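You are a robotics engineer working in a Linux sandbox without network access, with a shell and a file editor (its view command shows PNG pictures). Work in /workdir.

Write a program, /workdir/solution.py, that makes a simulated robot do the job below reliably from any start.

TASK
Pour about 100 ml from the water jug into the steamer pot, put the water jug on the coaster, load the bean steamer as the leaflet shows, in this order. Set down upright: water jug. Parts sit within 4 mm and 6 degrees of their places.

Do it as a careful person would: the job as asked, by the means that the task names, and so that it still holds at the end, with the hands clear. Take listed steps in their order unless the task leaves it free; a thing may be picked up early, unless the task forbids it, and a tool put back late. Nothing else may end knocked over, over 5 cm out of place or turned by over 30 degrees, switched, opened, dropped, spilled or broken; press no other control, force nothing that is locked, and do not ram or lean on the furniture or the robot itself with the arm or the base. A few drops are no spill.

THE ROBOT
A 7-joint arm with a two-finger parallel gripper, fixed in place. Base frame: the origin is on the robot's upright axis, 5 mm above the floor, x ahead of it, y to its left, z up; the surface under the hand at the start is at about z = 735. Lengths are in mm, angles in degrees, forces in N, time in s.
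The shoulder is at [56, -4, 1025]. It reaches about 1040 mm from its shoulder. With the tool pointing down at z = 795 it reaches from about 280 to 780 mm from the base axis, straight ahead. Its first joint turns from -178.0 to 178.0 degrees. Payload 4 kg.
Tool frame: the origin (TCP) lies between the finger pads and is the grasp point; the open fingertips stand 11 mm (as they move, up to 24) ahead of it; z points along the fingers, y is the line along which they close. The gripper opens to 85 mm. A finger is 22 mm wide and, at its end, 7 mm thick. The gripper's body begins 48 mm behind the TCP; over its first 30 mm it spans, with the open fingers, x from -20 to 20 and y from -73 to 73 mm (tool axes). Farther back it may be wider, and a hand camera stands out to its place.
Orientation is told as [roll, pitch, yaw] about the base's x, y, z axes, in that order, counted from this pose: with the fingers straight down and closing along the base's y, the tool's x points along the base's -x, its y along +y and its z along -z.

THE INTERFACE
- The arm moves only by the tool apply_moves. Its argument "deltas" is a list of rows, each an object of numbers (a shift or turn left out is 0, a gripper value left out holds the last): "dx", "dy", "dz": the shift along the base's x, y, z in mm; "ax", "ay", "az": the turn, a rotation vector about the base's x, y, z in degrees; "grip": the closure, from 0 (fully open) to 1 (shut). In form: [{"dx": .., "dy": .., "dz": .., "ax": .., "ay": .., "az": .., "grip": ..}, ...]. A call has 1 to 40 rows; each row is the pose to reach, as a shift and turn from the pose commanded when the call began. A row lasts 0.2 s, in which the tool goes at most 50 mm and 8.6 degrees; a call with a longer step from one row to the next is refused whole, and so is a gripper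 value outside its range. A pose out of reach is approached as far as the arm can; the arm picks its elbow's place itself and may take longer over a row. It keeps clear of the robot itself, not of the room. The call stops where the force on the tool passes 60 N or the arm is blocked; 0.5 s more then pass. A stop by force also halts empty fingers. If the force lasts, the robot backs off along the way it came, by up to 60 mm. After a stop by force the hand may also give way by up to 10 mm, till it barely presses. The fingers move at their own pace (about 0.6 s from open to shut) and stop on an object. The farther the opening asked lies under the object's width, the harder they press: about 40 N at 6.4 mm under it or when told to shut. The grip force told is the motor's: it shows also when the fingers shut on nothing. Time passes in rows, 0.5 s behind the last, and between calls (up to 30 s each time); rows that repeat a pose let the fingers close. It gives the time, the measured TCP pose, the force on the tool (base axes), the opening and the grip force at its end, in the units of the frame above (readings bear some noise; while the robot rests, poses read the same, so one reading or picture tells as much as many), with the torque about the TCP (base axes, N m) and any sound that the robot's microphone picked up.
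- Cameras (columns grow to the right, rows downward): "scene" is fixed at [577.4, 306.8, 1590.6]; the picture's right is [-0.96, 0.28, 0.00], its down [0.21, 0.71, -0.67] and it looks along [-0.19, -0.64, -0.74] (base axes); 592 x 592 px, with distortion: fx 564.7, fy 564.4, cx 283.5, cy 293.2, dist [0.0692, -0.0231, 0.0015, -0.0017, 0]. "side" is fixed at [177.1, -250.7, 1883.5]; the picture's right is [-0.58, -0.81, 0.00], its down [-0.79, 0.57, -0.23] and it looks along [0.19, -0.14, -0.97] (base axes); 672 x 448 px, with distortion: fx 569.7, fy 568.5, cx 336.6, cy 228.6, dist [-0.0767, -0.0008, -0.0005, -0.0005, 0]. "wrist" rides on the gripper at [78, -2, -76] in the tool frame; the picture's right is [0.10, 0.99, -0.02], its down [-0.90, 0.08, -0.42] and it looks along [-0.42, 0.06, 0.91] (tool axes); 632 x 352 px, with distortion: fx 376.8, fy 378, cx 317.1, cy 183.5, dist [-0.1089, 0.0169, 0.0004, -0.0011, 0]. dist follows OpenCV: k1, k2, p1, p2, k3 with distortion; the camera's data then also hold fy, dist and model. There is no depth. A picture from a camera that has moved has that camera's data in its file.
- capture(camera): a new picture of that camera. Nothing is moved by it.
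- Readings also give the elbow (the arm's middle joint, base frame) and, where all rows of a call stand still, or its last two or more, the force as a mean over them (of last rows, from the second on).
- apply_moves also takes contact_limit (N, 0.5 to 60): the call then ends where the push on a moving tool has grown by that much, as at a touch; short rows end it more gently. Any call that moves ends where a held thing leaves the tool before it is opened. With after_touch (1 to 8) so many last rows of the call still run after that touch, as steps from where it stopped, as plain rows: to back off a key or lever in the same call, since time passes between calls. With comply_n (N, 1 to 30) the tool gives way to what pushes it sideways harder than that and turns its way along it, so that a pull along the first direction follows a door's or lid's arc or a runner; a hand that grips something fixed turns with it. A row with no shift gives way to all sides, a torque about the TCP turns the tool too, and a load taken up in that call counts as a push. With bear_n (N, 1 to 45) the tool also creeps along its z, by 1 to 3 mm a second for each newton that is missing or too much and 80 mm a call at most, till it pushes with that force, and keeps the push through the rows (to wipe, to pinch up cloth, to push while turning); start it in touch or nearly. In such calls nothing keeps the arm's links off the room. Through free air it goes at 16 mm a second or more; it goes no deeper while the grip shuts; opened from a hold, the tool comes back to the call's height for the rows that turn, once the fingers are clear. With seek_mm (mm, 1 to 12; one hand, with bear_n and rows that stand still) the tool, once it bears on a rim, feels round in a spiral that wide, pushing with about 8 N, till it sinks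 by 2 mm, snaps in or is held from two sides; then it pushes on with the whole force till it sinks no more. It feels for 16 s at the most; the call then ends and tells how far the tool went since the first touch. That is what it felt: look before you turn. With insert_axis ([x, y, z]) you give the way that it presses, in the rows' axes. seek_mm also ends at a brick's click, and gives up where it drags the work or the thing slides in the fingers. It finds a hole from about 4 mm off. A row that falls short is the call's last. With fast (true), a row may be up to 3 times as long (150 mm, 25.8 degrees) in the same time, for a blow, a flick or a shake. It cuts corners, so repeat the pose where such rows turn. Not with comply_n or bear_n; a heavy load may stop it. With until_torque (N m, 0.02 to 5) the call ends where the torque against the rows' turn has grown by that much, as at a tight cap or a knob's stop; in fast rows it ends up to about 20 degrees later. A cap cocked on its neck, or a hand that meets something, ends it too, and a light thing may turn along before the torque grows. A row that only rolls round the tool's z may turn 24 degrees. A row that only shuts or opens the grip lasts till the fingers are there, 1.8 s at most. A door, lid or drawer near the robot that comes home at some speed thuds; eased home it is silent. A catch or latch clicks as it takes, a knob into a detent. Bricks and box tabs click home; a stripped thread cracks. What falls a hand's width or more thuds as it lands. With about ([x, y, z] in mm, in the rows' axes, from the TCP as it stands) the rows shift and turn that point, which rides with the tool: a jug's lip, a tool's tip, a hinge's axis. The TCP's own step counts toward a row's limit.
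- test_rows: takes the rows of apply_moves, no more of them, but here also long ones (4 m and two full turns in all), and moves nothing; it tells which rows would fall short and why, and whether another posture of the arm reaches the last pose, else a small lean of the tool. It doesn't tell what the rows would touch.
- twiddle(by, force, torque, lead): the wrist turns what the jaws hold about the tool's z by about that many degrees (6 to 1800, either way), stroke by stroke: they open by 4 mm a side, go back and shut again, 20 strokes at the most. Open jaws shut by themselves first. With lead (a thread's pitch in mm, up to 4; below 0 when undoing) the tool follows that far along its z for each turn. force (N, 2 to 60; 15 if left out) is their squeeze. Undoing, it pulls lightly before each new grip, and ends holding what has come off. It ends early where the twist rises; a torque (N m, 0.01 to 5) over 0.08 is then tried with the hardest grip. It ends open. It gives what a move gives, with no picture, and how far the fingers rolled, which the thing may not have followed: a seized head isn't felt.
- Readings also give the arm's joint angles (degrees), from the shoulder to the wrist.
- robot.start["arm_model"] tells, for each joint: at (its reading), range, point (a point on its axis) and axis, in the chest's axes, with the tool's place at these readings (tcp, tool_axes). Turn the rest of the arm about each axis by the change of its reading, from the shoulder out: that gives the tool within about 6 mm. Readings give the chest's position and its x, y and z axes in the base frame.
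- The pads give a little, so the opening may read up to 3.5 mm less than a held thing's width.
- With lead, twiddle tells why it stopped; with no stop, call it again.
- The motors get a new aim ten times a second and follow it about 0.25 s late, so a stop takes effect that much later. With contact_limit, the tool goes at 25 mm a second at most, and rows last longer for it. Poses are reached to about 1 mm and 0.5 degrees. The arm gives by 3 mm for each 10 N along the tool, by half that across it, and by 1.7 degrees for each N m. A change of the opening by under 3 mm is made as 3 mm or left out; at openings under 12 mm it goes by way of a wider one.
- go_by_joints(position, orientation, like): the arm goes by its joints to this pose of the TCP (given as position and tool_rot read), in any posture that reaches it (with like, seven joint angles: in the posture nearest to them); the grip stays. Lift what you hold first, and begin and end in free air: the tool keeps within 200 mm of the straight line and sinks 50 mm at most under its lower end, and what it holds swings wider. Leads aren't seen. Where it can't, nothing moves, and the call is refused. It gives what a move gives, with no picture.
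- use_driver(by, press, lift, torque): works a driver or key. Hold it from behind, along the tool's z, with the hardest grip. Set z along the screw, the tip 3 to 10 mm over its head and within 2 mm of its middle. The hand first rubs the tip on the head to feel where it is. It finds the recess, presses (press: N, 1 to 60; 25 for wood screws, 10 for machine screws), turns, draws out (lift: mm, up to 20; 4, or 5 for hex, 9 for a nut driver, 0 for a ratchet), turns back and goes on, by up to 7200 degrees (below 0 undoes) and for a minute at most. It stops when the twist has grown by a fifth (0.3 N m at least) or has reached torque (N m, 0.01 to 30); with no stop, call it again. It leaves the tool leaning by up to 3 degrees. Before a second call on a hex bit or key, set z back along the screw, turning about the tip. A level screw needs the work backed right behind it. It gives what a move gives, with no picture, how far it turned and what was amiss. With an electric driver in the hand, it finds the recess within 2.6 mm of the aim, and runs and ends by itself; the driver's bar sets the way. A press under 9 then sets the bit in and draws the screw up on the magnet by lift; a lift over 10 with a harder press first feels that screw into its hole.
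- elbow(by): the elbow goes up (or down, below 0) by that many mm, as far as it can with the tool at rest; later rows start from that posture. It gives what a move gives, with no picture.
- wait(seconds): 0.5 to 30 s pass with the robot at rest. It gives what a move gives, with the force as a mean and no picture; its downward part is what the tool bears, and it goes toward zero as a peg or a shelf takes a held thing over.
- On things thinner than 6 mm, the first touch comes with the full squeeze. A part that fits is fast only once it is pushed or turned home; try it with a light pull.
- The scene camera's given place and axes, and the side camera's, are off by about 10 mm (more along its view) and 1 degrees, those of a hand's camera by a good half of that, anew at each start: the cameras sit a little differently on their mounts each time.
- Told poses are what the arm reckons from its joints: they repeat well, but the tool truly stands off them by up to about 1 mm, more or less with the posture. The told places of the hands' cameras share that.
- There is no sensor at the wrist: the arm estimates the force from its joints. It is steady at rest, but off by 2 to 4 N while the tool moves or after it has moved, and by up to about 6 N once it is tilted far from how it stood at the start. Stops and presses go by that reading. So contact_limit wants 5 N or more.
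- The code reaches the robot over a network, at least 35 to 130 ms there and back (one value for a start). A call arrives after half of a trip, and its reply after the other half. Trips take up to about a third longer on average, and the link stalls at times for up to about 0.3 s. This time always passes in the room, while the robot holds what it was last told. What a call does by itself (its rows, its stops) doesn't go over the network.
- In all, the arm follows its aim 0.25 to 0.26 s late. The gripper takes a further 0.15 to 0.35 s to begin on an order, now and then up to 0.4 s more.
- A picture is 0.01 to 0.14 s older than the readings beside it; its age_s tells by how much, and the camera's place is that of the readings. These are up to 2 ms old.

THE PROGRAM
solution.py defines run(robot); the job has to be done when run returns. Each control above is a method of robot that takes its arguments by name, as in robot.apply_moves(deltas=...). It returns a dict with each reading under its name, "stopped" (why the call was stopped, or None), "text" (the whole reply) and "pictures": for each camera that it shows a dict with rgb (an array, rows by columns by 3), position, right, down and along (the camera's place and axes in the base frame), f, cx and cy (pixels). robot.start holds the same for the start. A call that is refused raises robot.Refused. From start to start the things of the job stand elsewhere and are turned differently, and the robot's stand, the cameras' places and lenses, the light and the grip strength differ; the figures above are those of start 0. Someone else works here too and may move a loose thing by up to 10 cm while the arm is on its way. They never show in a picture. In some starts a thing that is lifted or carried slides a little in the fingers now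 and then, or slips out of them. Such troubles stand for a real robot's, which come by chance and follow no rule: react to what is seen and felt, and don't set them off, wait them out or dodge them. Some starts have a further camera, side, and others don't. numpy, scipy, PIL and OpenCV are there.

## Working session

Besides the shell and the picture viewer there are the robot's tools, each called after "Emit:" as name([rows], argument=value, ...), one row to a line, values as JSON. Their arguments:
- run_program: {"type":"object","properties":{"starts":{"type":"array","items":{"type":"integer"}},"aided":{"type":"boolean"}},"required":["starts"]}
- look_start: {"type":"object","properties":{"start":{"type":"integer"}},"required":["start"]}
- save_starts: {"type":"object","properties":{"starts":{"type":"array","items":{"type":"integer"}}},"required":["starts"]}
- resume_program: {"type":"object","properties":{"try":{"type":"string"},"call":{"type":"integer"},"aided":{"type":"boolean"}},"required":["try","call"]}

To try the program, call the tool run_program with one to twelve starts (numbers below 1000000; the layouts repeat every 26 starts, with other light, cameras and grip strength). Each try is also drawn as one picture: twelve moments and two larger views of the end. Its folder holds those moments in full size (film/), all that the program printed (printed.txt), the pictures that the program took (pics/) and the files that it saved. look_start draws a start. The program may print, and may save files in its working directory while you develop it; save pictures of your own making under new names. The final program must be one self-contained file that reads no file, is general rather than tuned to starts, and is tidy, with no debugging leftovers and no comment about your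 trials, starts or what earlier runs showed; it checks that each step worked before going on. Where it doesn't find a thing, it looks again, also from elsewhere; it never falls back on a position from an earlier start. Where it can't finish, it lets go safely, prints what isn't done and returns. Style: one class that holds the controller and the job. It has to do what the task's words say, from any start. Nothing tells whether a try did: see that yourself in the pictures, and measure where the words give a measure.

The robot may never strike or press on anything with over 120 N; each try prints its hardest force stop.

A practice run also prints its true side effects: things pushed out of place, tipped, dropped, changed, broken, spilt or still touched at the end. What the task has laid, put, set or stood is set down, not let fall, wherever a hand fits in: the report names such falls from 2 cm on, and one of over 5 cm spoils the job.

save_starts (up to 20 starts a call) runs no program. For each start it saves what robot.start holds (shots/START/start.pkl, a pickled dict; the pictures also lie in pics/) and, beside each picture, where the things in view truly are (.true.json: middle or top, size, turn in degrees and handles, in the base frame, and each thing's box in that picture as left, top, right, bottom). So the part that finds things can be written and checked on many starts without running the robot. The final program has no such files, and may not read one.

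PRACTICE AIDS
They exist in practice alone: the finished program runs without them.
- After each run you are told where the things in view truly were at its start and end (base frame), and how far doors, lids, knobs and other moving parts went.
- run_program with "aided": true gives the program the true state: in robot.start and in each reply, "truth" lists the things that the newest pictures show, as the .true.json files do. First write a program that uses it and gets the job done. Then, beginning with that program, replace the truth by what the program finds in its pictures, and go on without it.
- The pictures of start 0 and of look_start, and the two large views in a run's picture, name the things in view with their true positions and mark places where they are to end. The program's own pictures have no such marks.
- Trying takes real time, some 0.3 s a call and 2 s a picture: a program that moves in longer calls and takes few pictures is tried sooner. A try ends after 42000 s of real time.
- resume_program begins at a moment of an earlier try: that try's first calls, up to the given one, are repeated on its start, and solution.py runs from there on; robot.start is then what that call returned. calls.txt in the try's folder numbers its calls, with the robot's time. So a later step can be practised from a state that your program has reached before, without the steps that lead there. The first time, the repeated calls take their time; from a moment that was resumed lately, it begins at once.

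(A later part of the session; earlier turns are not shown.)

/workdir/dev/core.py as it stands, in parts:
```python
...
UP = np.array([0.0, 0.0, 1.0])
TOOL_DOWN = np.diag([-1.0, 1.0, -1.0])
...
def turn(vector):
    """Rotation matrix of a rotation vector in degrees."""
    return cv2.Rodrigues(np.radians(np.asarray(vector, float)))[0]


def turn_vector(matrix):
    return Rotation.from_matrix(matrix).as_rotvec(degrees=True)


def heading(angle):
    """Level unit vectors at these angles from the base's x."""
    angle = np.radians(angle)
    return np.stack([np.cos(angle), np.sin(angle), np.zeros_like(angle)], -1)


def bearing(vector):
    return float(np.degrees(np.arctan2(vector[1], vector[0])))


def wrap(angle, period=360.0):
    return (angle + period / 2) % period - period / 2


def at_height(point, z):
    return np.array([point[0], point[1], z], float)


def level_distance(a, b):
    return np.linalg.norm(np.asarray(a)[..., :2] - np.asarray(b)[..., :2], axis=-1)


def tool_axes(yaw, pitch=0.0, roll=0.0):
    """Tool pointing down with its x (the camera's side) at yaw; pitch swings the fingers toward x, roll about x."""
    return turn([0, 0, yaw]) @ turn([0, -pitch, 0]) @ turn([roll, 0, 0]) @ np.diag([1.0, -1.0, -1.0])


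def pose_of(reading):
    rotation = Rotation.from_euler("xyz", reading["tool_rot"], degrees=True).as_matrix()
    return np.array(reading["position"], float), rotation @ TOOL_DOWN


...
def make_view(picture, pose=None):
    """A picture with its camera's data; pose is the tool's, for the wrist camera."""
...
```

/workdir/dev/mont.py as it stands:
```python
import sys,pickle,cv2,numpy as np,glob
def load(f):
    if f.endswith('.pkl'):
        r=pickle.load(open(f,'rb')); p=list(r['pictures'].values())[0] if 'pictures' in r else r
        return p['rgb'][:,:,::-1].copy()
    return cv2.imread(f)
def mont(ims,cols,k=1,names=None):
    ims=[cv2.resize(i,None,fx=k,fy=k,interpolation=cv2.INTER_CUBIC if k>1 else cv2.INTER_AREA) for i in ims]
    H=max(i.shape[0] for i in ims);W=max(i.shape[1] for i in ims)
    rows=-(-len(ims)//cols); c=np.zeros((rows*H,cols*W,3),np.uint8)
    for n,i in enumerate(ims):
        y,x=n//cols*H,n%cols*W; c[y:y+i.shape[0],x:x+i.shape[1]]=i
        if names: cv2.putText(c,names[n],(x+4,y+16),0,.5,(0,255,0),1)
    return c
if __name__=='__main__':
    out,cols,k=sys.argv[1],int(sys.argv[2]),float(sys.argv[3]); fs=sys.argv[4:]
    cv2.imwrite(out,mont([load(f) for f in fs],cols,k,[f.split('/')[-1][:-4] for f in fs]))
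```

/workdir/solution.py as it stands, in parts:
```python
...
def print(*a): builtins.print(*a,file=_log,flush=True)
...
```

View /workdir/tmp/a.png

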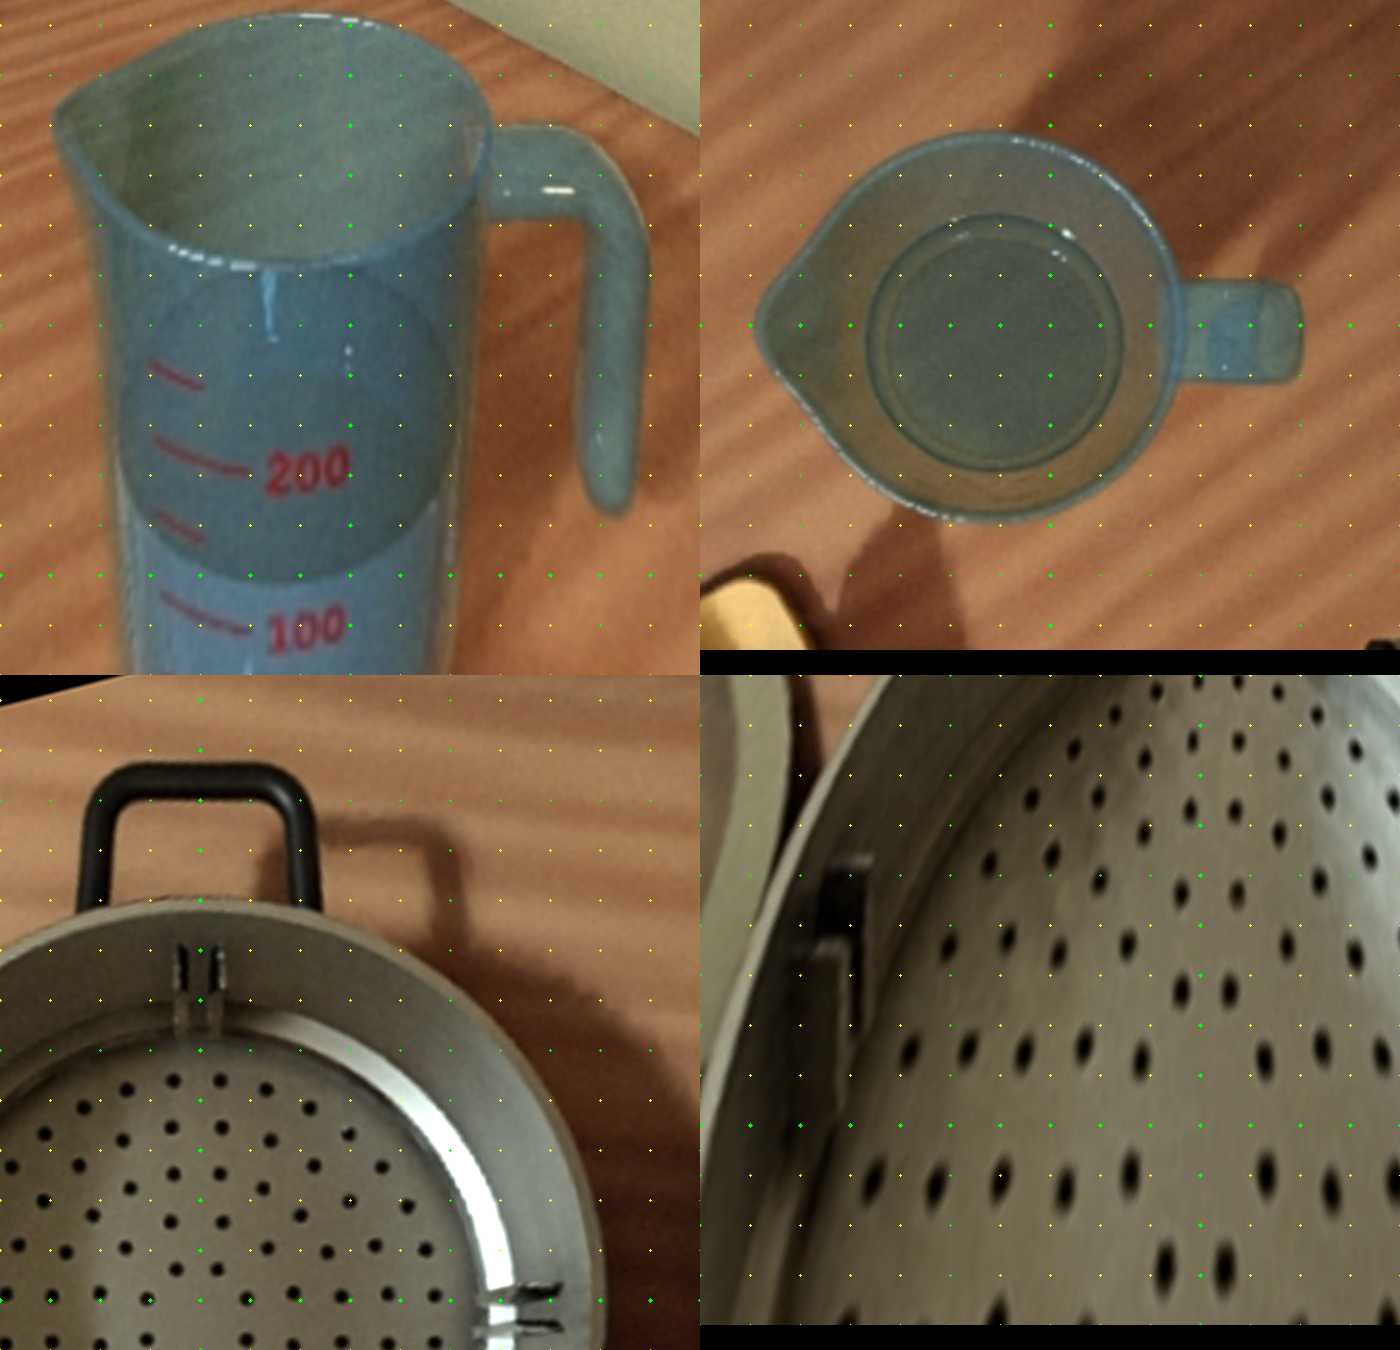

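```bash
cd /workdir; cat > dev/motion.py <<'E'

    # ------------------------------------------------------------ the arm

    @property
    def position(self):
        return pose_of(self.reading)[0]

    @property
    def axes(self):
        return pose_of(self.reading)[1]

    @property
    def opening(self):
        return self.reading["grip_width"]

    def azimuth(self, point):
        return bearing(np.asarray(point) - self.shoulder)

    def posture(self, position, axes, wrist_sign=1):
        """Elbow-up joint angles for a pose, or None where they come near a limit."""
        upper, fore, hand = self.links
        wrist = position - hand * axes[:, 2] - self.shoulder
        span = np.linalg.norm(wrist)
        q4 = np.arccos(np.clip((span ** 2 - upper ** 2 - fore ** 2) / (2 * upper * fore), -1, 1))
        q2 = np.arccos(wrist[2] / span) - np.arctan2(fore * np.sin(q4), upper + fore * np.cos(q4))
        q1, q2, q4 = bearing(wrist), np.degrees(q2), np.degrees(q4)
        rest = turn([0, -q2 - q4, 0]) @ turn([0, 0, -q1]) @ axes @ np.diag([-1.0, -1.0, 1.0])
        q5 = -bearing(wrist_sign * rest[:2, 2])
        q6 = wrist_sign * np.degrees(np.arccos(np.clip(rest[2, 2], -1, 1)))
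        q7 = -bearing(wrist_sign * rest[2, :2] * [-1, 1])
        if not (16 < q4 < 138 and abs(q5) < 165 and abs(q6) < 112 and abs(q7) < 168):
            return None
        return np.array([q1, q2, 0.0, q4, q5, q6, q7])

    def follow(self, poses, **options):
        """Run through poses, one to a row. Tells why the arm stopped, or None."""
        start, start_axes = self.position, self.axes
        for first in range(0, len(poses), 40):
            chunk = poses[first:first + 40]
            rows = [dict(zip(("dx", "dy", "dz", "ax", "ay", "az"),
                             map(float, np.r_[position - start, turn_vector(axes @ start_axes.T)])))
                    for position, axes in chunk]
            self.reading = self.robot.apply_moves(deltas=rows, **options)
            start, start_axes = chunk[-1]
            if self.reading["stopped"]:
                return self.reading["stopped"]
            if np.linalg.norm(self.position - start) > 15:
                return "the arm fell short"
        return None

    def glide(self, position, axes=None, speed=100.0, spin=30.0, **options):
        """Go straight to a pose, easing in and out. Tells why the arm stopped, or None."""
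        start, start_axes = self.position, self.axes
        shift = position - start
        swing = np.zeros(3) if axes is None else turn_vector(axes @ start_axes.T)
        seconds = max(np.linalg.norm(shift) / speed, np.linalg.norm(swing) / spin)
        return self.follow([(start + f * shift, turn(f * swing) @ start_axes) for f in eased(seconds)], **options)

    def polar(self, position, axes):
        """A pose as azimuth, radius, height, yaw from the azimuth and the two parts of the tool's lean."""
        tip_axis = np.cross(-UP, axes[:, 2])
        lean = np.degrees(np.arctan2(np.linalg.norm(tip_axis), -axes[2, 2]))
        swing = tip_axis / max(np.linalg.norm(tip_axis), 1e-9) * lean
        yaw = bearing((turn(-swing) @ axes)[:, 0])
        azimuth = self.azimuth(position)
        return np.r_[azimuth, level_distance(position, self.shoulder), position[2], wrap(yaw - azimuth),
                     (turn([0, 0, -yaw]) @ swing)[:2]]

    def sweep(self, position, axes, speed=200.0, spin=36.0):
        """Go to a pose on an arc round the shoulder, turning the hand the way that its joint allows."""
        first, last = self.polar(self.position, self.axes), self.polar(position, axes)

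        def pose(share):
            azimuth, radius, z, yaw, lean_x, lean_y = first + share * (last - first)
            return (at_height(self.shoulder + radius * heading(azimuth), z),
                    turn([0, 0, azimuth + yaw]) @ turn([lean_x, lean_y, 0]) @ tool_axes(0))

        probes = [pose(share) for share in np.linspace(0, 1, 11)]
        seconds = 10 * max(max(np.linalg.norm(b[0] - a[0]) / speed, np.linalg.norm(turn_vector(b[1] @ a[1].T)) / spin)
                           for a, b in zip(probes, probes[1:]))
        return self.follow([pose(share) for share in eased(seconds)])

    def raise_elbow(self):
        if abs(self.reading["joint angles"][2]) > 12:
            try:
                self.reading = self.robot.elbow(by=200)
            except self.robot.Refused:
                pass

    def travel(self, position, axes, height, **pace):
        """Go to a pose, crossing over the table no lower than a height."""
        stop = None
        if level_distance(position, self.position) > 30 or np.linalg.norm(turn_vector(axes @ self.axes.T)) > 15:
            if self.position[2] < height - 5:
                stop = self.glide(at_height(self.position, height), speed=150)
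            stop = stop or self.sweep(at_height(position, max(height, position[2])), axes, **pace)
            if not stop:
                self.raise_elbow()
        if not stop and np.linalg.norm(position - self.position) > 1.5:
            stop = self.glide(position, axes, speed=130)
        if stop:
            raise RuntimeError(f"a move was stopped: {stop}")

    def set_opening(self, width):
        self.reading = self.robot.apply_moves(deltas=[{"grip": float(np.clip(1 - width / 85.0, 0, 1))}])
        return self.opening
E
cat >> dev/core.py <<'E'


def eased(seconds):
    """Shares of a way, one to a row, that take about that long at full pace and ease in and out."""
    count = max(int(np.ceil(seconds / 0.2)), 1)
    pace = np.r_[0.33, 0.67, np.ones(max(count - 2, 0)), 0.67, 0.33] if count > 1 else np.array([0.6, 0.4])
    return np.cumsum(pace) / pace.sum()
E
cat > dev/aidhead.py <<'E'
import pickle,builtins
_log=open('log.txt','w')
def log(*a): builtins.print(*a,file=_log,flush=True)
np.set_printoptions(precision=1,suppress=True,linewidth=200)
class A:
    def __init__(s,robot):
        s.robot=robot; s.n=0; s.reading=robot.wait(seconds=0.5)
        s.shoulder=np.array([60,0,1024.8]); s.links=(420.8,314.4,309.5)
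        r=robot.start if 'arm_model' in robot.start else robot.capture(camera='wrist')
        v=make_view(r['pictures']['wrist'])
        s.cp=s.axes.T@(v['origin']-s.position); s.cR=s.axes.T@v['axes']
        s.truth=robot.start.get('truth') if 'arm_model' in robot.start else robot.capture(camera='scene')['truth']+robot.capture(camera='side')['truth']
    def T(s,name): return [t for t in s.truth if name in t['name']]
    def C(s,name): return np.array(s.T(name)[0]['centre'])
    def show(s,tag):
        r=s.reading
        extra={k:v for k,v in r.items() if k not in ('stopped','text','t','position','tool_rot','force','moment','grip_width','grip_force','joint angles','elbow','chest position','chest axes','truth','pictures','arm_model') and 'joints allow' not in k}
        log(tag,'t',r['t'],r['position'],r['tool_rot'],'F',r['force'],'M',r['moment'],'w',r['grip_width'],r['grip_force'],'q',[int(x) for x in r['joint angles']],r['stopped'] or '',extra or '')
    def snap(s,name,cam='wrist',what=None):
        r={**s.reading,**s.robot.capture(camera=cam)}
        pickle.dump(r,open(f'v{s.n:02d}_{name}.pkl','wb')); s.n+=1
        if what:
            for t in r['truth']:
                if what in t['name']: log('   ',name,{k:v for k,v in t.items() if k not in ('box','size','handles')})
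        return r
    def look(s,target,dist,yaw,pitch=25,roll=0,name='x',what=None):
        R=tool_axes(yaw,pitch,roll); cam=np.array(target,float)-dist*(R@s.cR[:,2])
        s.travel(cam-R@s.cp,R,900); return s.snap(name,what=what)
    def home(s,az):
        s.reading=s.robot.go_by_joints(position=(np.array([60,0,1100])+450*heading(az)).tolist(),orientation=[0,0,float(wrap(az+180))],like=[az,15,0,75,0,90,0]); s.show('home')
    def joints(s,p,R,q):
        s.reading=s.robot.go_by_joints(position=list(map(float,p)),orientation=Rotation.from_matrix(R@TOOL_DOWN).as_euler('xyz',degrees=True).tolist(),like=list(map(float,q))); s.show('joints')
E
cat > dev/run2.py <<'E'

def run(robot):
    b=A(robot); z=b.T('pot')[0]['foot_top_z'][0]
    pot=at_height(b.C('pot'),z); t=b.T('jug')[0]; h=t['yaw']; jug=at_height(t['centre'],z)-12*heading(h)
    b.home(b.azimuth(pot))
    b.look(jug+50*UP,230,b.azimuth(jug),35,name='jug')
    R=tool_axes(h+90,60); R=turn(heading(h+90)*3.5)@R
    g=jug+64.5*heading(h)+50*UP-12*R[:,2]
    pre=g-55*R[:,2]; hov=pre+100*UP
    q=b.posture(hov,R,-1); log(q,b.posture(g,R,-1),b.posture(g,R,1))
    b.joints(hov,R,q)
    b.glide(pre,R); b.show('pre'); b.snap('pre')
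    b.set_opening(20); b.snap('pre2')
    b.glide(g,R,contact_limit=8); b.show('in'); b.snap('in',what='jug')
    b.set_opening(0); b.show('shut'); b.snap('shut',what='jug'); b.snap('s','scene')
    R0=b.axes; lip=R0.T@(jug-47*heading(h)+95*UP-b.position); foot=R0.T@(jug-b.position)
    b.glide(b.position+120*UP,R,speed=60); b.show('lift'); b.snap('lift',what='jug')
    hd=b.azimuth(pot)+10; Rp=turn([0,0,hd-h-90])@R0
    L=pot+190*UP-20*heading(hd+90)
    b.sweep(L-Rp@lip,Rp,speed=100,spin=20); b.show('over'); b.raise_elbow(); b.show('elbow'); b.snap('over',what='jug')
    def pose(a):
        Rr=turn(-a*heading(hd))@Rp
        return at_height(L,z+np.interp(a,[0,30,55,80],[190,170,125,95]))-Rr@lip,Rr
    last=0
    for a in (30,40,45,50,55,60,65,70):
        b.follow([pose(x) for x in np.linspace(last,a,int((a-last)/1.5)+1)[1:]]); b.show('tilt%d'%a); last=a
        b.snap('tilt%d'%a,what='jug')
        b.reading=robot.wait(seconds=2); b.show('wait')
    b.snap('s','scene')
    b.follow([pose(x) for x in np.linspace(last,0,20)[1:]]); b.show('back'); b.snap('back',what='jug')
    co=at_height(b.C('coaster'),z+6); hd=b.azimuth(co)+10; Rc=turn([0,0,hd-h-90])@R0; p=co-Rc@foot
    b.sweep(p+100*UP,Rc,speed=100,spin=20); b.raise_elbow(); b.show('overc'); b.snap('overc')
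    b.glide(p+10*UP,Rc); b.glide(p-4*UP,Rc,speed=8,contact_limit=6); b.show('set'); b.set_opening(20); b.snap('rel',what='jug')
    b.glide(b.position-55*Rc[:,2],Rc,speed=50); b.show('out'); b.set_opening(85); b.snap('out',what='jug')
    b.glide(b.position+100*UP); b.snap('out',what='jug')
    b.home(b.azimuth(pot)); b.look(pot,260,b.azimuth(pot),name='pot',what='pot')
E
cat dev/core.py dev/aidhead.py dev/motion.py dev/run2.py > solution.py
```

```text
(no output)
```

Emit:
run_program(starts=[29], aided=true)

```text
start 29: the program ran to its end; ended at 96 s after 60 calls; force stops 0; side effects: none; picture: runs/005_start29/film.png
truly, at the start (base frame, mm): water jug middle [600.0, -478.0, 792.0], turned -134.0 degrees; steamer pot middle [586.0, -84.0, 779.0], turned -106.0 degrees; coaster middle [428.0, -425.0, 747.0], turned -116.0 degrees; steamer basket middle [591.0, 134.0, 774.0], turned -92.0 degrees; steamer lid middle [596.0, 319.0, 773.0], turned -94.0 degrees; steamer divider middle [531.0, -289.0, 772.0], turned 164.0 degrees; steamer divider middle [520.0, -329.0, 772.0], turned 151.0 degrees; green bean bundle middle [488.0, -383.0, 756.0], turned -26.0 degrees; green bean bundle middle [516.0, -594.0, 756.0], turned -18.0 degrees; green bean bundle middle [431.0, -76.0, 756.0], turned -67.0 degrees; green bean bundle middle [684.0, -355.0, 756.0], turned -74.0 degrees
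truly, at the end (base frame, mm): water jug middle [424.0, -437.0, 798.0], turned -127.0 degrees; steamer pot middle [586.0, -84.0, 779.0], turned -106.0 degrees; coaster middle [428.0, -425.0, 747.0], turned -116.0 degrees; steamer basket middle [591.0, 134.0, 774.0], turned -92.0 degrees; steamer lid middle [596.0, 319.0, 773.0], turned -94.0 degrees; steamer divider middle [531.0, -289.0, 772.0], turned 164.0 degrees; steamer divider middle [520.0, -329.0, 772.0], turned 151.0 degrees; green bean bundle middle [488.0, -383.0, 756.0], turned -26.0 degrees; green bean bundle middle [516.0, -594.0, 756.0], turned -18.0 degrees; green bean bundle middle [431.0, -76.0, 756.0], turned -67.0 degrees; green bean bundle middle [684.0, -355.0, 756.0], turned -74.0 degrees; small cutting board middle [536.0, -270.0, 755.0], turned -106.0 degrees; leaflet middle [854.0, -105.0, 877.0], turned -95.0 degrees
```

```bash
cd /workdir; sed "s/'name': 'water jug', //; s/'foot_top_z'/z/" runs/005_start29/log.txt | cut -c1-230 | grep -v '^wait'; grep '^wait' runs/005_start29/log.txt | sed 's/.*q \[[^]]*\]//'; cd runs/005_start29; python3 ../../dev/mont.py ../../tmp/a.png 3 .9 v01* v03* v04* v06* v07* v10* v13* v15* v17* v18* v20* v22*
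```

```text
home t 7.0 [504.7, -70.9, 1100.0] [0.1, -0.2, 170.8] F [0.5, -1.1, 0.8] M [0.08, -0.25, -0.04] w 85.3 0.0 q [-9, 19, 0, 73, 0, 87, 0]  
[-48.7  36.8   0.  116.   10.7 -33.2  -9.7] [-48.   56.8   0.  106.4   7.6 -43.3  -6.6] None
joints t 14.8 [520.1, -476.5, 927.5] [-6.9, 59.8, 130.0] F [4.0, -1.1, 1.0] M [-0.06, 0.05, -0.11] w 85.3 0.2 q [-48, 36, 0, 116, 10, -33, -9]  
pre t 16.9 [520.6, -477.1, 826.9] [-6.9, 59.8, 130.0] F [3.2, -0.5, 1.7] M [-0.05, 0.08, 0.15] w 85.3 0.1 q [-47, 51, 1, 116, 8, -47, -7]  
in t 21.5 [555.9, -509.2, 800.8] [-7.0, 59.9, 129.9] F [2.6, -1.3, 1.2] M [-0.14, -0.16, 0.12] w 19.7 0.1 q [-47, 56, 1, 106, 8, -43, -8]  
    in {'centre': [604.0, -480.0, 792.0], 'yaw': -132.0, 'tilt': 0, z: [744.0, 839.0]}
shut t 22.7 [556.3, -508.7, 800.4] [-6.9, 59.9, 130.0] F [4.6, -0.7, 1.0] M [-0.18, -0.06, 0.04] w 10.0 25.7 q [-47, 56, 1, 106, 8, -43, -8]  {'mean force': [3.71, -0.91, 1.19]}
    shut {'centre': [604.0, -481.0, 792.0], 'yaw': -132.0, 'tilt': 0, z: [744.0, 839.0]}
lift t 25.8 [556.0, -509.0, 920.6] [-7.1, 59.8, 129.9] F [4.4, -0.5, -4.6] M [-0.42, -0.03, -0.26] w 10.0 26.1 q [-48, 41, 0, 106, 11, -28, -10]  
    lift {'centre': [603.0, -481.0, 911.0], 'yaw': -131.0, 'tilt': 0, z: [864.0, 959.0]}
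over t 30.2 [577.6, -215.5, 894.5] [-7.2, 60.1, 174.8] F [2.6, -1.0, -3.7] M [-0.35, -0.39, 0.35] w 10.0 25.8 q [-55, 40, -17, 126, 48, -42, -7]  
elbow t 31.3 [577.8, -215.8, 894.8] [-6.7, 60.0, 175.2] F [2.0, -0.5, -4.1] M [-0.39, -0.29, 0.22] w 10.0 25.9 q [-48, 39, -7, 127, 51, -47, -13]  {'out of reach, approached as far as the arm can': 'row 1'}
    over {'centre': [591.0, -163.0, 886.0], 'yaw': -86.0, 'tilt': 0, z: [838.0, 934.0]}
tilt30 t 35.9 [578.1, -219.8, 936.4] [45.0, 50.9, -141.3] F [2.9, 0.0, -4.6] M [-0.26, -0.44, 0.18] w 10.0 25.6 q [-28, 32, 5, 135, 23, -52, 21]  
    tilt30 {'centre': [592.0, -178.0, 902.0], 'yaw': -86.0, 'tilt': 30, z: [830.0, 973.0]}
tilt40 t 40.3 [578.3, -214.6, 937.8] [55.9, 44.0, -133.2] F [3.0, -0.6, -3.9] M [-0.37, -0.46, 0.21] w 10.0 25.6 q [-20, 33, 8, 138, 13, -59, 33]  
    tilt40 {'centre': [592.0, -180.0, 897.0], 'yaw': -86.0, 'tilt': 40, z: [821.0, 972.0]}
tilt45 t 44.0 [576.8, -209.8, 938.5] [60.7, 40.5, -130.3] F [3.4, -1.6, -2.2] M [-0.28, -0.12, 0.2] w 10.0 25.4 q [-16, 35, 10, 140, 7, -64, 38]  
    tilt45 {'centre': [591.0, -179.0, 895.0], 'yaw': -86.0, 'tilt': 45, z: [818.0, 971.0]}
tilt50 t 47.8 [578.5, -205.6, 938.2] [64.6, 36.8, -127.4] F [4.3, -0.2, -3.7] M [-0.36, -0.22, 0.13] w 10.0 26.0 q [-13, 37, 11, 140, 3, -68, 42]  
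    tilt50 {'centre': [593.0, -179.0, 892.0], 'yaw': -85.0, 'tilt': 50, z: [815.0, 969.0]}
tilt55 t 51.5 [577.6, -200.0, 938.3] [68.4, 32.8, -125.5] F [3.3, -0.2, -3.2] M [-0.2, -0.31, 0.21] w 10.0 26.0 q [-9, 40, 12, 142, -1, -73, 46]  
    tilt55 {'centre': [591.0, -177.0, 889.0], 'yaw': -85.0, 'tilt': 55, z: [812.0, 966.0]}
tilt60 t 55.2 [577.8, -192.7, 939.9] [72.0, 28.6, -123.5] F [3.5, -1.4, -3.6] M [-0.28, -0.5, 0.3] w 10.0 26.0 q [-5, 42, 13, 143, -6, -77, 50]  
    tilt60 {'centre': [592.0, -174.0, 890.0], 'yaw': -84.0, 'tilt': 60, z: [814.0, 966.0]}
tilt65 t 59.0 [577.9, -186.3, 941.3] [74.8, 24.3, -122.3] F [2.6, -0.9, -4.0] M [-0.31, -0.46, 0.27] w 10.0 26.0 q [-2, 44, 14, 143, -10, -81, 53]  
    tilt65 {'centre': [592.0, -172.0, 889.0], 'yaw': -83.0, 'tilt': 65, z: [814.0, 964.0]}
tilt70 t 62.7 [577.0, -177.5, 943.1] [77.6, 20.0, -121.6] F [3.8, -0.7, -2.9] M [-0.36, -0.62, 0.23] w 10.0 25.8 q [1, 46, 14, 143, -15, -84, 56]  
    tilt70 {'centre': [591.0, -168.0, 890.0], 'yaw': -81.0, 'tilt': 70, z: [817.0, 963.0]}
back t 69.7 [578.0, -216.4, 894.8] [-6.8, 60.0, 174.9] F [1.6, 0.5, -1.2] M [-0.39, -0.18, 0.25] w 10.0 25.8 q [-47, 39, -6, 127, 51, -47, -13]  
    back {'centre': [592.0, -163.0, 886.0], 'yaw': -87.0, 'tilt': 0, z: [838.0, 934.0]}
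overc t 74.1 [379.8, -468.0, 906.7] [-7.5, 60.0, 134.6] F [3.7, -0.1, -3.5] M [-0.26, -0.08, -0.29] w 10.0 25.5 q [-67, 36, 4, 129, 42, -50, -17]  
set t 78.8 [379.2, -469.3, 806.5] [-7.7, 59.9, 134.4] F [3.4, -0.4, 1.6] M [-0.02, 0.05, 0.01] w 10.0 25.6 q [-66, 53, 7, 128, 35, -65, -8] stopped in row 11: the force on the tool changed by as much as was asked; the commanded po
    rel {'centre': [425.0, -437.0, 798.0], 'yaw': -127.0, 'tilt': 0, z: [750.0, 845.0]}
out t 82.1 [340.9, -440.5, 834.0] [-6.9, 60.1, 134.6] F [5.6, -0.9, -1.1] M [-0.07, -0.22, -0.25] w 19.7 0.1 q [-69, 49, 8, 137, 39, -69, -5]  
    out {'centre': [424.0, -437.0, 798.0], 'yaw': -127.0, 'tilt': 0, z: [750.0, 845.0]}
    out {'centre': [424.0, -437.0, 798.0], 'yaw': -127.0, 'tilt': 0, z: [750.0, 845.0]}
home t 93.5 [504.9, -71.0, 1100.4] [0.0, 0.2, 171.1] F [1.1, -1.5, 0.1] M [0.08, 0.03, -0.06] w 85.3 0.0 q [-9, 18, 0, 73, 0, 87, 0]  
    pot {'name': 'steamer pot', 'centre': [586.0, -84.0, 779.0], 'yaw': -106.0, 'tilt': 0, z: [744.0, 814.0]}
  {'mean force': [2.96, -0.07, -4.86]}
  {'mean force': [2.97, -0.66, -3.81]}
  {'mean force': [3.14, -1.14, -2.37]}
  {'mean force': [3.57, -0.06, -3.37]}
  {'mean force': [4.7, -0.1, -3.74]}
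  {'mean force': [4.06, -1.5, -3.71]}
  {'mean force': [2.14, -0.91, -4.15]}
  {'mean force': [3.38, -0.29, -3.01]}
```

View /workdir/tmp/a.png

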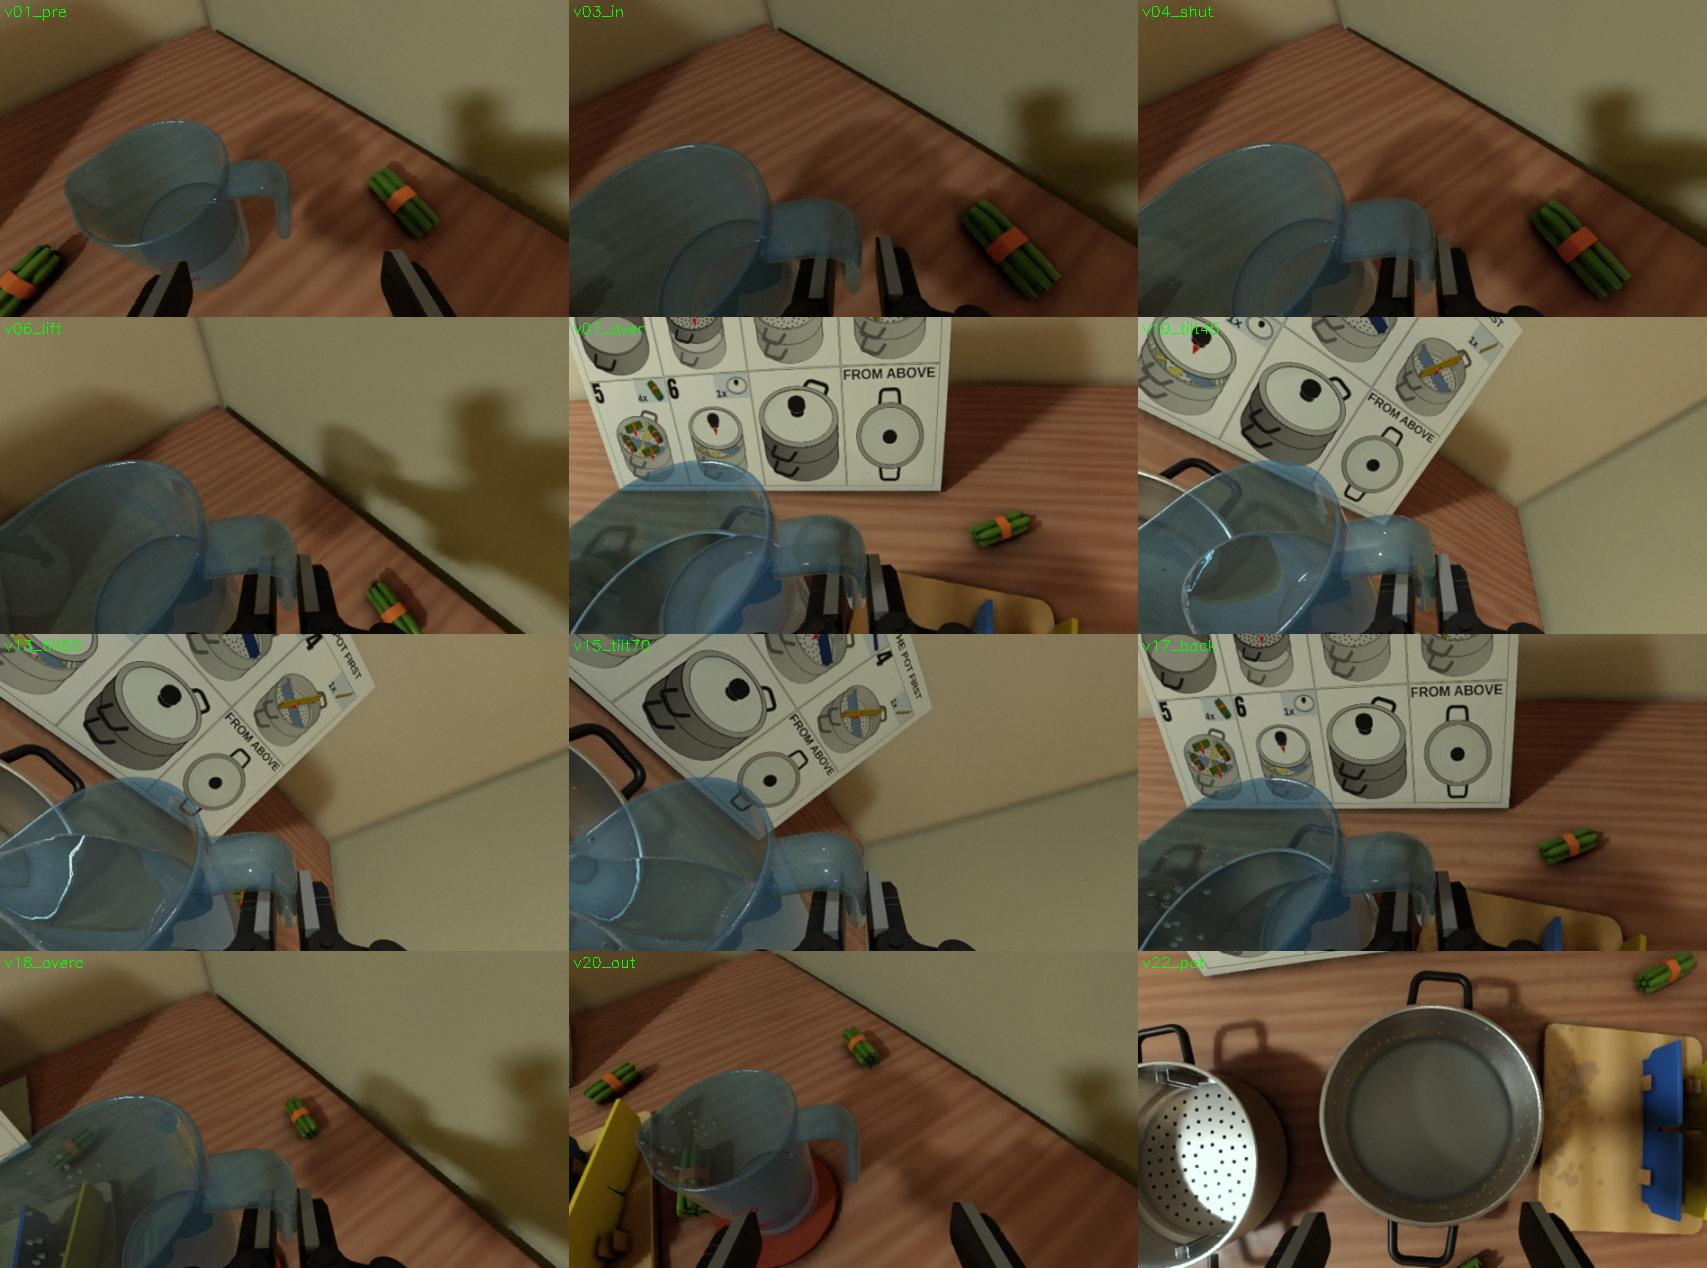

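```bash
cd /workdir; cat > dev/run3.py <<'E'

def run(robot):
    b=A(robot); z=b.T('pot')[0]['foot_top_z'][0]+0.4
    pot=at_height(b.C('pot'),z); bas=at_height(b.C('basket'),z); lid=at_height(b.C('lid'),z)
    az=b.azimuth(pot)
    ap=az+wrap(b.T('pot')[0]['yaw']+90-az,180); ab=az+wrap(b.T('basket')[0]['yaw']+90-az,180)
    H=z+230
    side=135
    R=tool_axes(ab+side-90); g=bas+80.5*heading(ab+side)+55*UP
    b.travel(g+50*UP,R,H); b.set_opening(24); b.snap('pre'); b.glide(g,R,contact_limit=8); b.set_opening(0); b.show('shut'); b.snap('shut',what='basket')
    b.glide(g+110*UP,R); b.show('lift'); b.snap('lift',what='basket')
    R=tool_axes(ap+side-90); g=pot+80.5*heading(ap+side)+(55+60)*UP
    b.travel(g+25*UP,R,z+165); b.snap('over',what='basket'); b.glide(g-8*UP,R,speed=10,contact_limit=7); b.show('set'); b.snap('set',what='basket')
    b.set_opening(20); b.glide(g+80*UP,R); b.set_opening(85)
    r=b.look(pot+60*UP,220,az,name='stack',what='steamer'); t=[t for t in r['truth'] if 'basket' in t['name']][0]
    c=at_height(t['centre'],t['foot_top_z'][0]); a=az+wrap(t['yaw']+90-az,180)
    dv=sorted({tuple(t['centre']):t for t in b.T('divider')}.values(),key=lambda t:level_distance(t['centre'],pot))
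    for t,aa in zip(dv,(a+90,a)):
        y=az+wrap(t['yaw']-az,180); R=tool_axes(y); g=at_height(t['centre'],z+48+6)+18*heading(y)
        b.travel(g+50*UP,R,H); b.snap('dpre'); b.set_opening(16); b.glide(g,R,contact_limit=8); b.set_opening(0); b.show('dshut'); b.snap('dshut',what='divider')
        b.glide(g+40*UP,R,speed=40); b.show('dlift')
        R=tool_axes(aa); g=c+18*heading(aa)+(42+6)*UP
        b.travel(g+65*UP,R,H); b.snap('dover',what='divider'); b.glide(g-5*UP,R,speed=15,contact_limit=8); b.show('dset'); b.snap('dset',what='divider')
        b.set_opening(16); b.glide(g+80*UP,R); b.set_opening(85); b.snap('dout',what='divider')
    b.look(c,220,az,name='cross',what='steamer')
    bs=sorted({tuple(t['centre']):t for t in b.T('bundle')}.values(),key=lambda t:level_distance(t['centre'],b.shoulder))
    for t,k,roll in zip(bs,(45,135,-45,-135),(20,28,14,20)):
        p=np.array(t['centre']); p[2]-=0.4; za=b.azimuth(p)
        # tool leans toward the middle of the basket
        yp=min((a+k+90,a+k-90),key=lambda y:abs(wrap(y-az))); sg=1 if wrap(a+k-yp)>0 else -1
        for y in sorted((t['yaw'],t['yaw']+180),key=lambda y:abs(wrap(y-za))):
            R=tool_axes(y,0,sg*roll); g=p-18*R[:,2]
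            if b.posture(g,R) is not None and b.posture(g+100*UP,R) is not None: break
        else: log('skip'); continue
        b.travel(g+60*UP,R,z+190); b.snap('bpre'); b.set_opening(40); b.glide(g+3*UP,R,contact_limit=6); b.show('bin'); b.set_opening(30); b.glide(g,R,speed=10,contact_limit=6); b.show('bin2'); b.set_opening(19); b.show('bshut'); b.snap('bshut')
        b.glide(g+40*UP,R,speed=40); b.show('blift')
        R=tool_axes(yp,0,sg*roll); g=c+47.5*heading(a+k)+13.5*UP-18*R[:,2]; log('goal',c+47.5*heading(a+k)+13.5*UP,yp)
        b.travel(g+60*UP,R,z+190); b.snap('bover',what='bundle'); b.glide(g-2*UP,R,speed=15,contact_limit=6); b.show('bset'); log(b.position-g); b.snap('bset',what='bundle')
        b.set_opening(30); b.show('bopen'); b.glide(g+70*UP,R,speed=40); b.set_opening(85); b.snap('bout',what='bundle')
    b.look(c,220,az,name='beans',what='e')
    R=tool_axes(b.azimuth(lid)); g=lid+60*UP
    b.travel(g+60*UP,R,H); b.snap('lpre'); b.set_opening(55); b.glide(g,R,contact_limit=8); b.set_opening(0); b.show('lshut'); b.snap('lshut',what='lid')
    R=tool_axes(az); g=c+(60+52)*UP
    b.travel(g+30*UP,R,H); b.snap('lover',what='lid'); b.glide(g-8*UP,R,speed=10,contact_limit=7); b.show('lset'); b.set_opening(60); b.glide(g+80*UP,R)
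    b.look(c,260,az,name='end',what='steamer')
E
cat dev/core.py dev/aidhead.py dev/motion.py dev/run3.py > solution.py
```

```text
(no output)
```

Emit:
resume_program(try="runs/005_start29", call=60, aided=true)

```text
start 29: the program crashed; ended at 228 s after 88 calls; force stops 0; side effects: st jug is still touched; picture: runs/006_start29/film.png
truly, at the start (base frame, mm): water jug middle [600.0, -478.0, 792.0], turned -134.0 degrees; steamer pot middle [586.0, -84.0, 779.0], turned -106.0 degrees; coaster middle [428.0, -425.0, 747.0], turned -116.0 degrees; steamer basket middle [591.0, 134.0, 774.0], turned -92.0 degrees; steamer lid middle [596.0, 319.0, 773.0], turned -94.0 degrees; steamer divider middle [531.0, -289.0, 772.0], turned 164.0 degrees; steamer divider middle [520.0, -329.0, 772.0], turned 151.0 degrees; green bean bundle middle [488.0, -383.0, 756.0], turned -26.0 degrees; green bean bundle middle [516.0, -594.0, 756.0], turned -18.0 degrees; green bean bundle middle [431.0, -76.0, 756.0], turned -67.0 degrees; green bean bundle middle [684.0, -355.0, 756.0], turned -74.0 degrees
truly, at the end (base frame, mm): water jug middle [431.0, -434.0, 802.0], turned -127.0 degrees; steamer pot middle [586.0, -85.0, 779.0], turned -106.0 degrees; coaster middle [428.0, -425.0, 747.0], turned -116.0 degrees; steamer basket middle [588.0, -85.0, 839.0], turned -104.0 degrees; steamer lid middle [596.0, 319.0, 773.0], turned -94.0 degrees; steamer divider middle [588.0, -85.0, 833.0], turned -104.0 degrees; steamer divider middle [588.0, -85.0, 833.0], turned 166.0 degrees; green bean bundle middle [488.0, -383.0, 756.0], turned -26.0 degrees; green bean bundle middle [516.0, -594.0, 756.0], turned -18.0 degrees; green bean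 bundle middle [633.0, -58.0, 828.0], turned -61.0 degrees; green bean bundle middle [684.0, -355.0, 756.0], turned -74.0 degrees; small cutting board middle [536.0, -270.0, 755.0], turned -106.0 degrees
Traceback (most recent call last):
  File "solution.py", line 280, in run
    b.travel(g+60*UP,R,z+190); b.snap('bpre'); b.set_opening(40); b.glide(g+3*UP,R,contact_limit=6); b.show('bin'); b.set_opening(30); b.glide(g,R,speed=10,contact_limit=6); b.show('bin2'); b.set_opening(19); b.show('bshut'); b.snap('bshut')
    ~~~~~~~~^^^^^^^^^^^^^^^^^
  File "solution.py", line 241, in travel
    raise RuntimeError(f"a move was stopped: {stop}")
RuntimeError: a move was stopped: the arm fell short
```

```bash
cd /workdir; sed "s/'name': 'steamer //; s/'name': 'green bean //; s/'foot_top_z'/z/; s/{'mean force.*//; s/stopped in row.*/STOP/; s/'centre': //; s/\.0\b//g" runs/006_start29/log.txt | cut -c1-170 | grep -v "cross\|stack\|dout\|\[684\|dshut div\|dover"; cd runs/006_start29; ls *.pkl | tr '\n' ' '; python3 ../../dev/mont.py ../../tmp/a.png 3 .8 v02* v03* v06* v07* v08* v09* v13* v14* v16* v18* v20* v21*
```

```text
shut t 109.5 [536.1, 193.1, 800] [0, 0, -137.1] F [0.2, 1.8, 0.8] M [-0.08, 0.12, 0.19] w 4.1 23.2 q [14, 44, -12, 90, 11, 46, 11]  
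    shut {basket', [591, 135, 774], 'yaw': -92, 'tilt': 0, z: [744, 804]}
lift t 111.7 [535.7, 192.7, 909.1] [-0.5, 0, -137.3] F [0.4, -0.1, -3.5] M [0.05, 0.31, -0.07] w 4.1 23.8 q [13, 35, -14, 83, 8, 61, 13]  
    lift {basket', [590, 134, 882], 'yaw': -93, 'tilt': 1, z: [849, 915]}
    over {basket', [586, -83, 858], 'yaw': -106, 'tilt': 1, z: [826, 890]}
set t 118.7 [547.4, -13.8, 860] [0.3, 0, -150.9] F [0.5, -0.2, 0.4] M [0.06, 0.15, 0.08] w 4.1 23.6 q [-7, 35, -9, 93, 7, 50, 24] STOP
    set {basket', [586, -84, 834], 'yaw': -106, 'tilt': 0, z: [804, 865]}
dshut t 137 [548.7, -293.8, 798.3] [0, 0.2, 163.8] F [1.2, 1, 2.8] M [-0.29, 0.23, 0.16] w 4.1 22.1 q [-28, 49, 5, 78, -5, 52, 18]  
    dshut {divider', [531, -289, 772], 'yaw': 164, 'tilt': 0, z: [752, 792]}
    dshut {divider', [520, -329, 772], 'yaw': 151, 'tilt': 0, z: [752, 792]}
dlift t 139.2 [548.4, -294.1, 838.9] [0, 0.2, 164.3] F [1.4, -0.3, 0.3] M [0, 0.24, -0.09] w 4.1 22.1 q [-28, 46, 5, 76, -4, 57, 18]  
dset t 152.9 [591.8, -67, 854.4] [0.1, 0.2, -105.9] F [0.4, -0.2, 2.7] M [-0.09, 0.17, 0.11] w 4.1 22.5 q [-16, 42, -15, 83, 12, 56, 72] STOP
    dset {divider', [587, -85, 828], 'yaw': -106, 'tilt': 0, z: [808, 848]}
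    dset {divider', [520, -329, 772], 'yaw': 151, 'tilt': 0, z: [752, 792]}
dshut t 170 [535.7, -337.5, 797.6] [-0.1, -0.2, 151.1] F [0, -0.3, 2.9] M [0, 0.01, 0.19] w 4.1 21.8 q [-31, 51, 7, 74, -7, 55, 11]  
    dshut {divider', [587, -85, 828], 'yaw': -106, 'tilt': 0, z: [808, 848]}
    dshut {divider', [520, -329, 772], 'yaw': 151, 'tilt': 0, z: [752, 792]}
dlift t 172.2 [535.7, -338.3, 839.2] [0.1, 0.2, 151.1] F [-0.2, -0.3, 0.3] M [-0.11, -0.13, -0.28] w 4.1 22.2 q [-31, 47, 8, 73, -6, 59, 11]  
dset t 183.9 [604.6, -88.6, 853.6] [0, -0.1, 163.7] F [-0.8, 0.7, 2.8] M [-0.26, -0.07, 0.17] w 4.1 22.3 q [-7, 43, 4, 79, -3, 57, -4] STOP
    dset {divider', [587, -84, 828], 'yaw': -106, 'tilt': 0, z: [808, 848]}
    dset {divider', [587, -84, 828], 'yaw': 164, 'tilt': 0, z: [808, 849]}
bin t 200 [424.8, -78.6, 775.4] [-20, 0, 112.9] F [1.7, 0.7, 1.9] M [-0.17, 0.22, 0.05] w 40.5 0 q [-48, 39, -33, 134, -62, -6, 20]  
bin2 t 202.5 [425.8, -78.4, 773.5] [-20, 0.5, 112.9] F [0.1, -0.2, 5.7] M [-0.21, 0.09, 0.06] w 30.5 0 q [-49, 40, -35, 134, -61, -8, 19]  
bshut t 203.6 [425.7, -78.2, 773.1] [-20.1, 0.5, 112.9] F [1.6, 0.3, 3.2] M [-0.27, 0.09, 0.1] w 21.9 5.3 q [-49, 40, -35, 134, -61, -8, 19]  
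blift t 205.6 [425.8, -78.1, 812.2] [-19.5, 0.1, 112.9] F [0.3, -0.2, -1.2] M [-0.18, -0.21, -0.04] w 21.9 5.8 q [-29, 27, -7, 133, -61, 11, 16]  
goal [627.5 -61.  817.5] -60.99999999999999
    bover {bundle', [488, -383, 756], 'yaw': -26, 'tilt': 0, z: [744, 767]}
    bover {bundle', [516, -594, 756], 'yaw': -18, 'tilt': 0, z: [744, 767]}
    bover {bundle', [627, -60, 877], 'yaw': -61, 'tilt': 9, z: [864, 891]}
bset t 216.3 [622.2, -64.4, 849.5] [-19.9, 0.1, 119.2] F [1.6, 0.8, 3.8] M [-0.55, 0.32, 0.1] w 21.9 5.5 q [-8, 37, 8, 96, -33, 36, -20] STOP
[ 0.  -0.4 15.1]
    bset {bundle', [488, -383, 756], 'yaw': -26, 'tilt': 0, z: [744, 767]}
    bset {bundle', [516, -594, 756], 'yaw': -18, 'tilt': 0, z: [744, 767]}
    bset {bundle', [627, -61, 832], 'yaw': -60, 'tilt': 10, z: [819, 846]}
bopen t 217.5 [623.4, -63.3, 850.4] [-19.9, 0.1, 119.3] F [2.6, 2.1, 3.4] M [-0.37, 0.08, 0.03] w 28.9 0.2 q [-8, 37, 8, 96, -33, 36, -21]  
    bout {bundle', [488, -383, 756], 'yaw': -26, 'tilt': 0, z: [744, 767]}
    bout {bundle', [516, -594, 756], 'yaw': -18, 'tilt': 0, z: [744, 767]}
    bout {bundle', [633, -58, 828], 'yaw': -61, 'tilt': 57, z: [810, 845]}
v00_pre.pkl v01_shut.pkl v02_lift.pkl v03_over.pkl v04_set.pkl v05_stack.pkl v06_dpre.pkl v07_dshut.pkl v08_dover.pkl v09_dset.pkl v10_dout.pkl v11_dpre.pkl v12_dshut.pkl v13_dover.pkl v14_dset.pkl v15_dout.pkl v16_cross.pkl v17_bpre.pkl v18_bshut.pkl v19_bover.pkl v20_bset.pkl v21_bout.pkl 
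```

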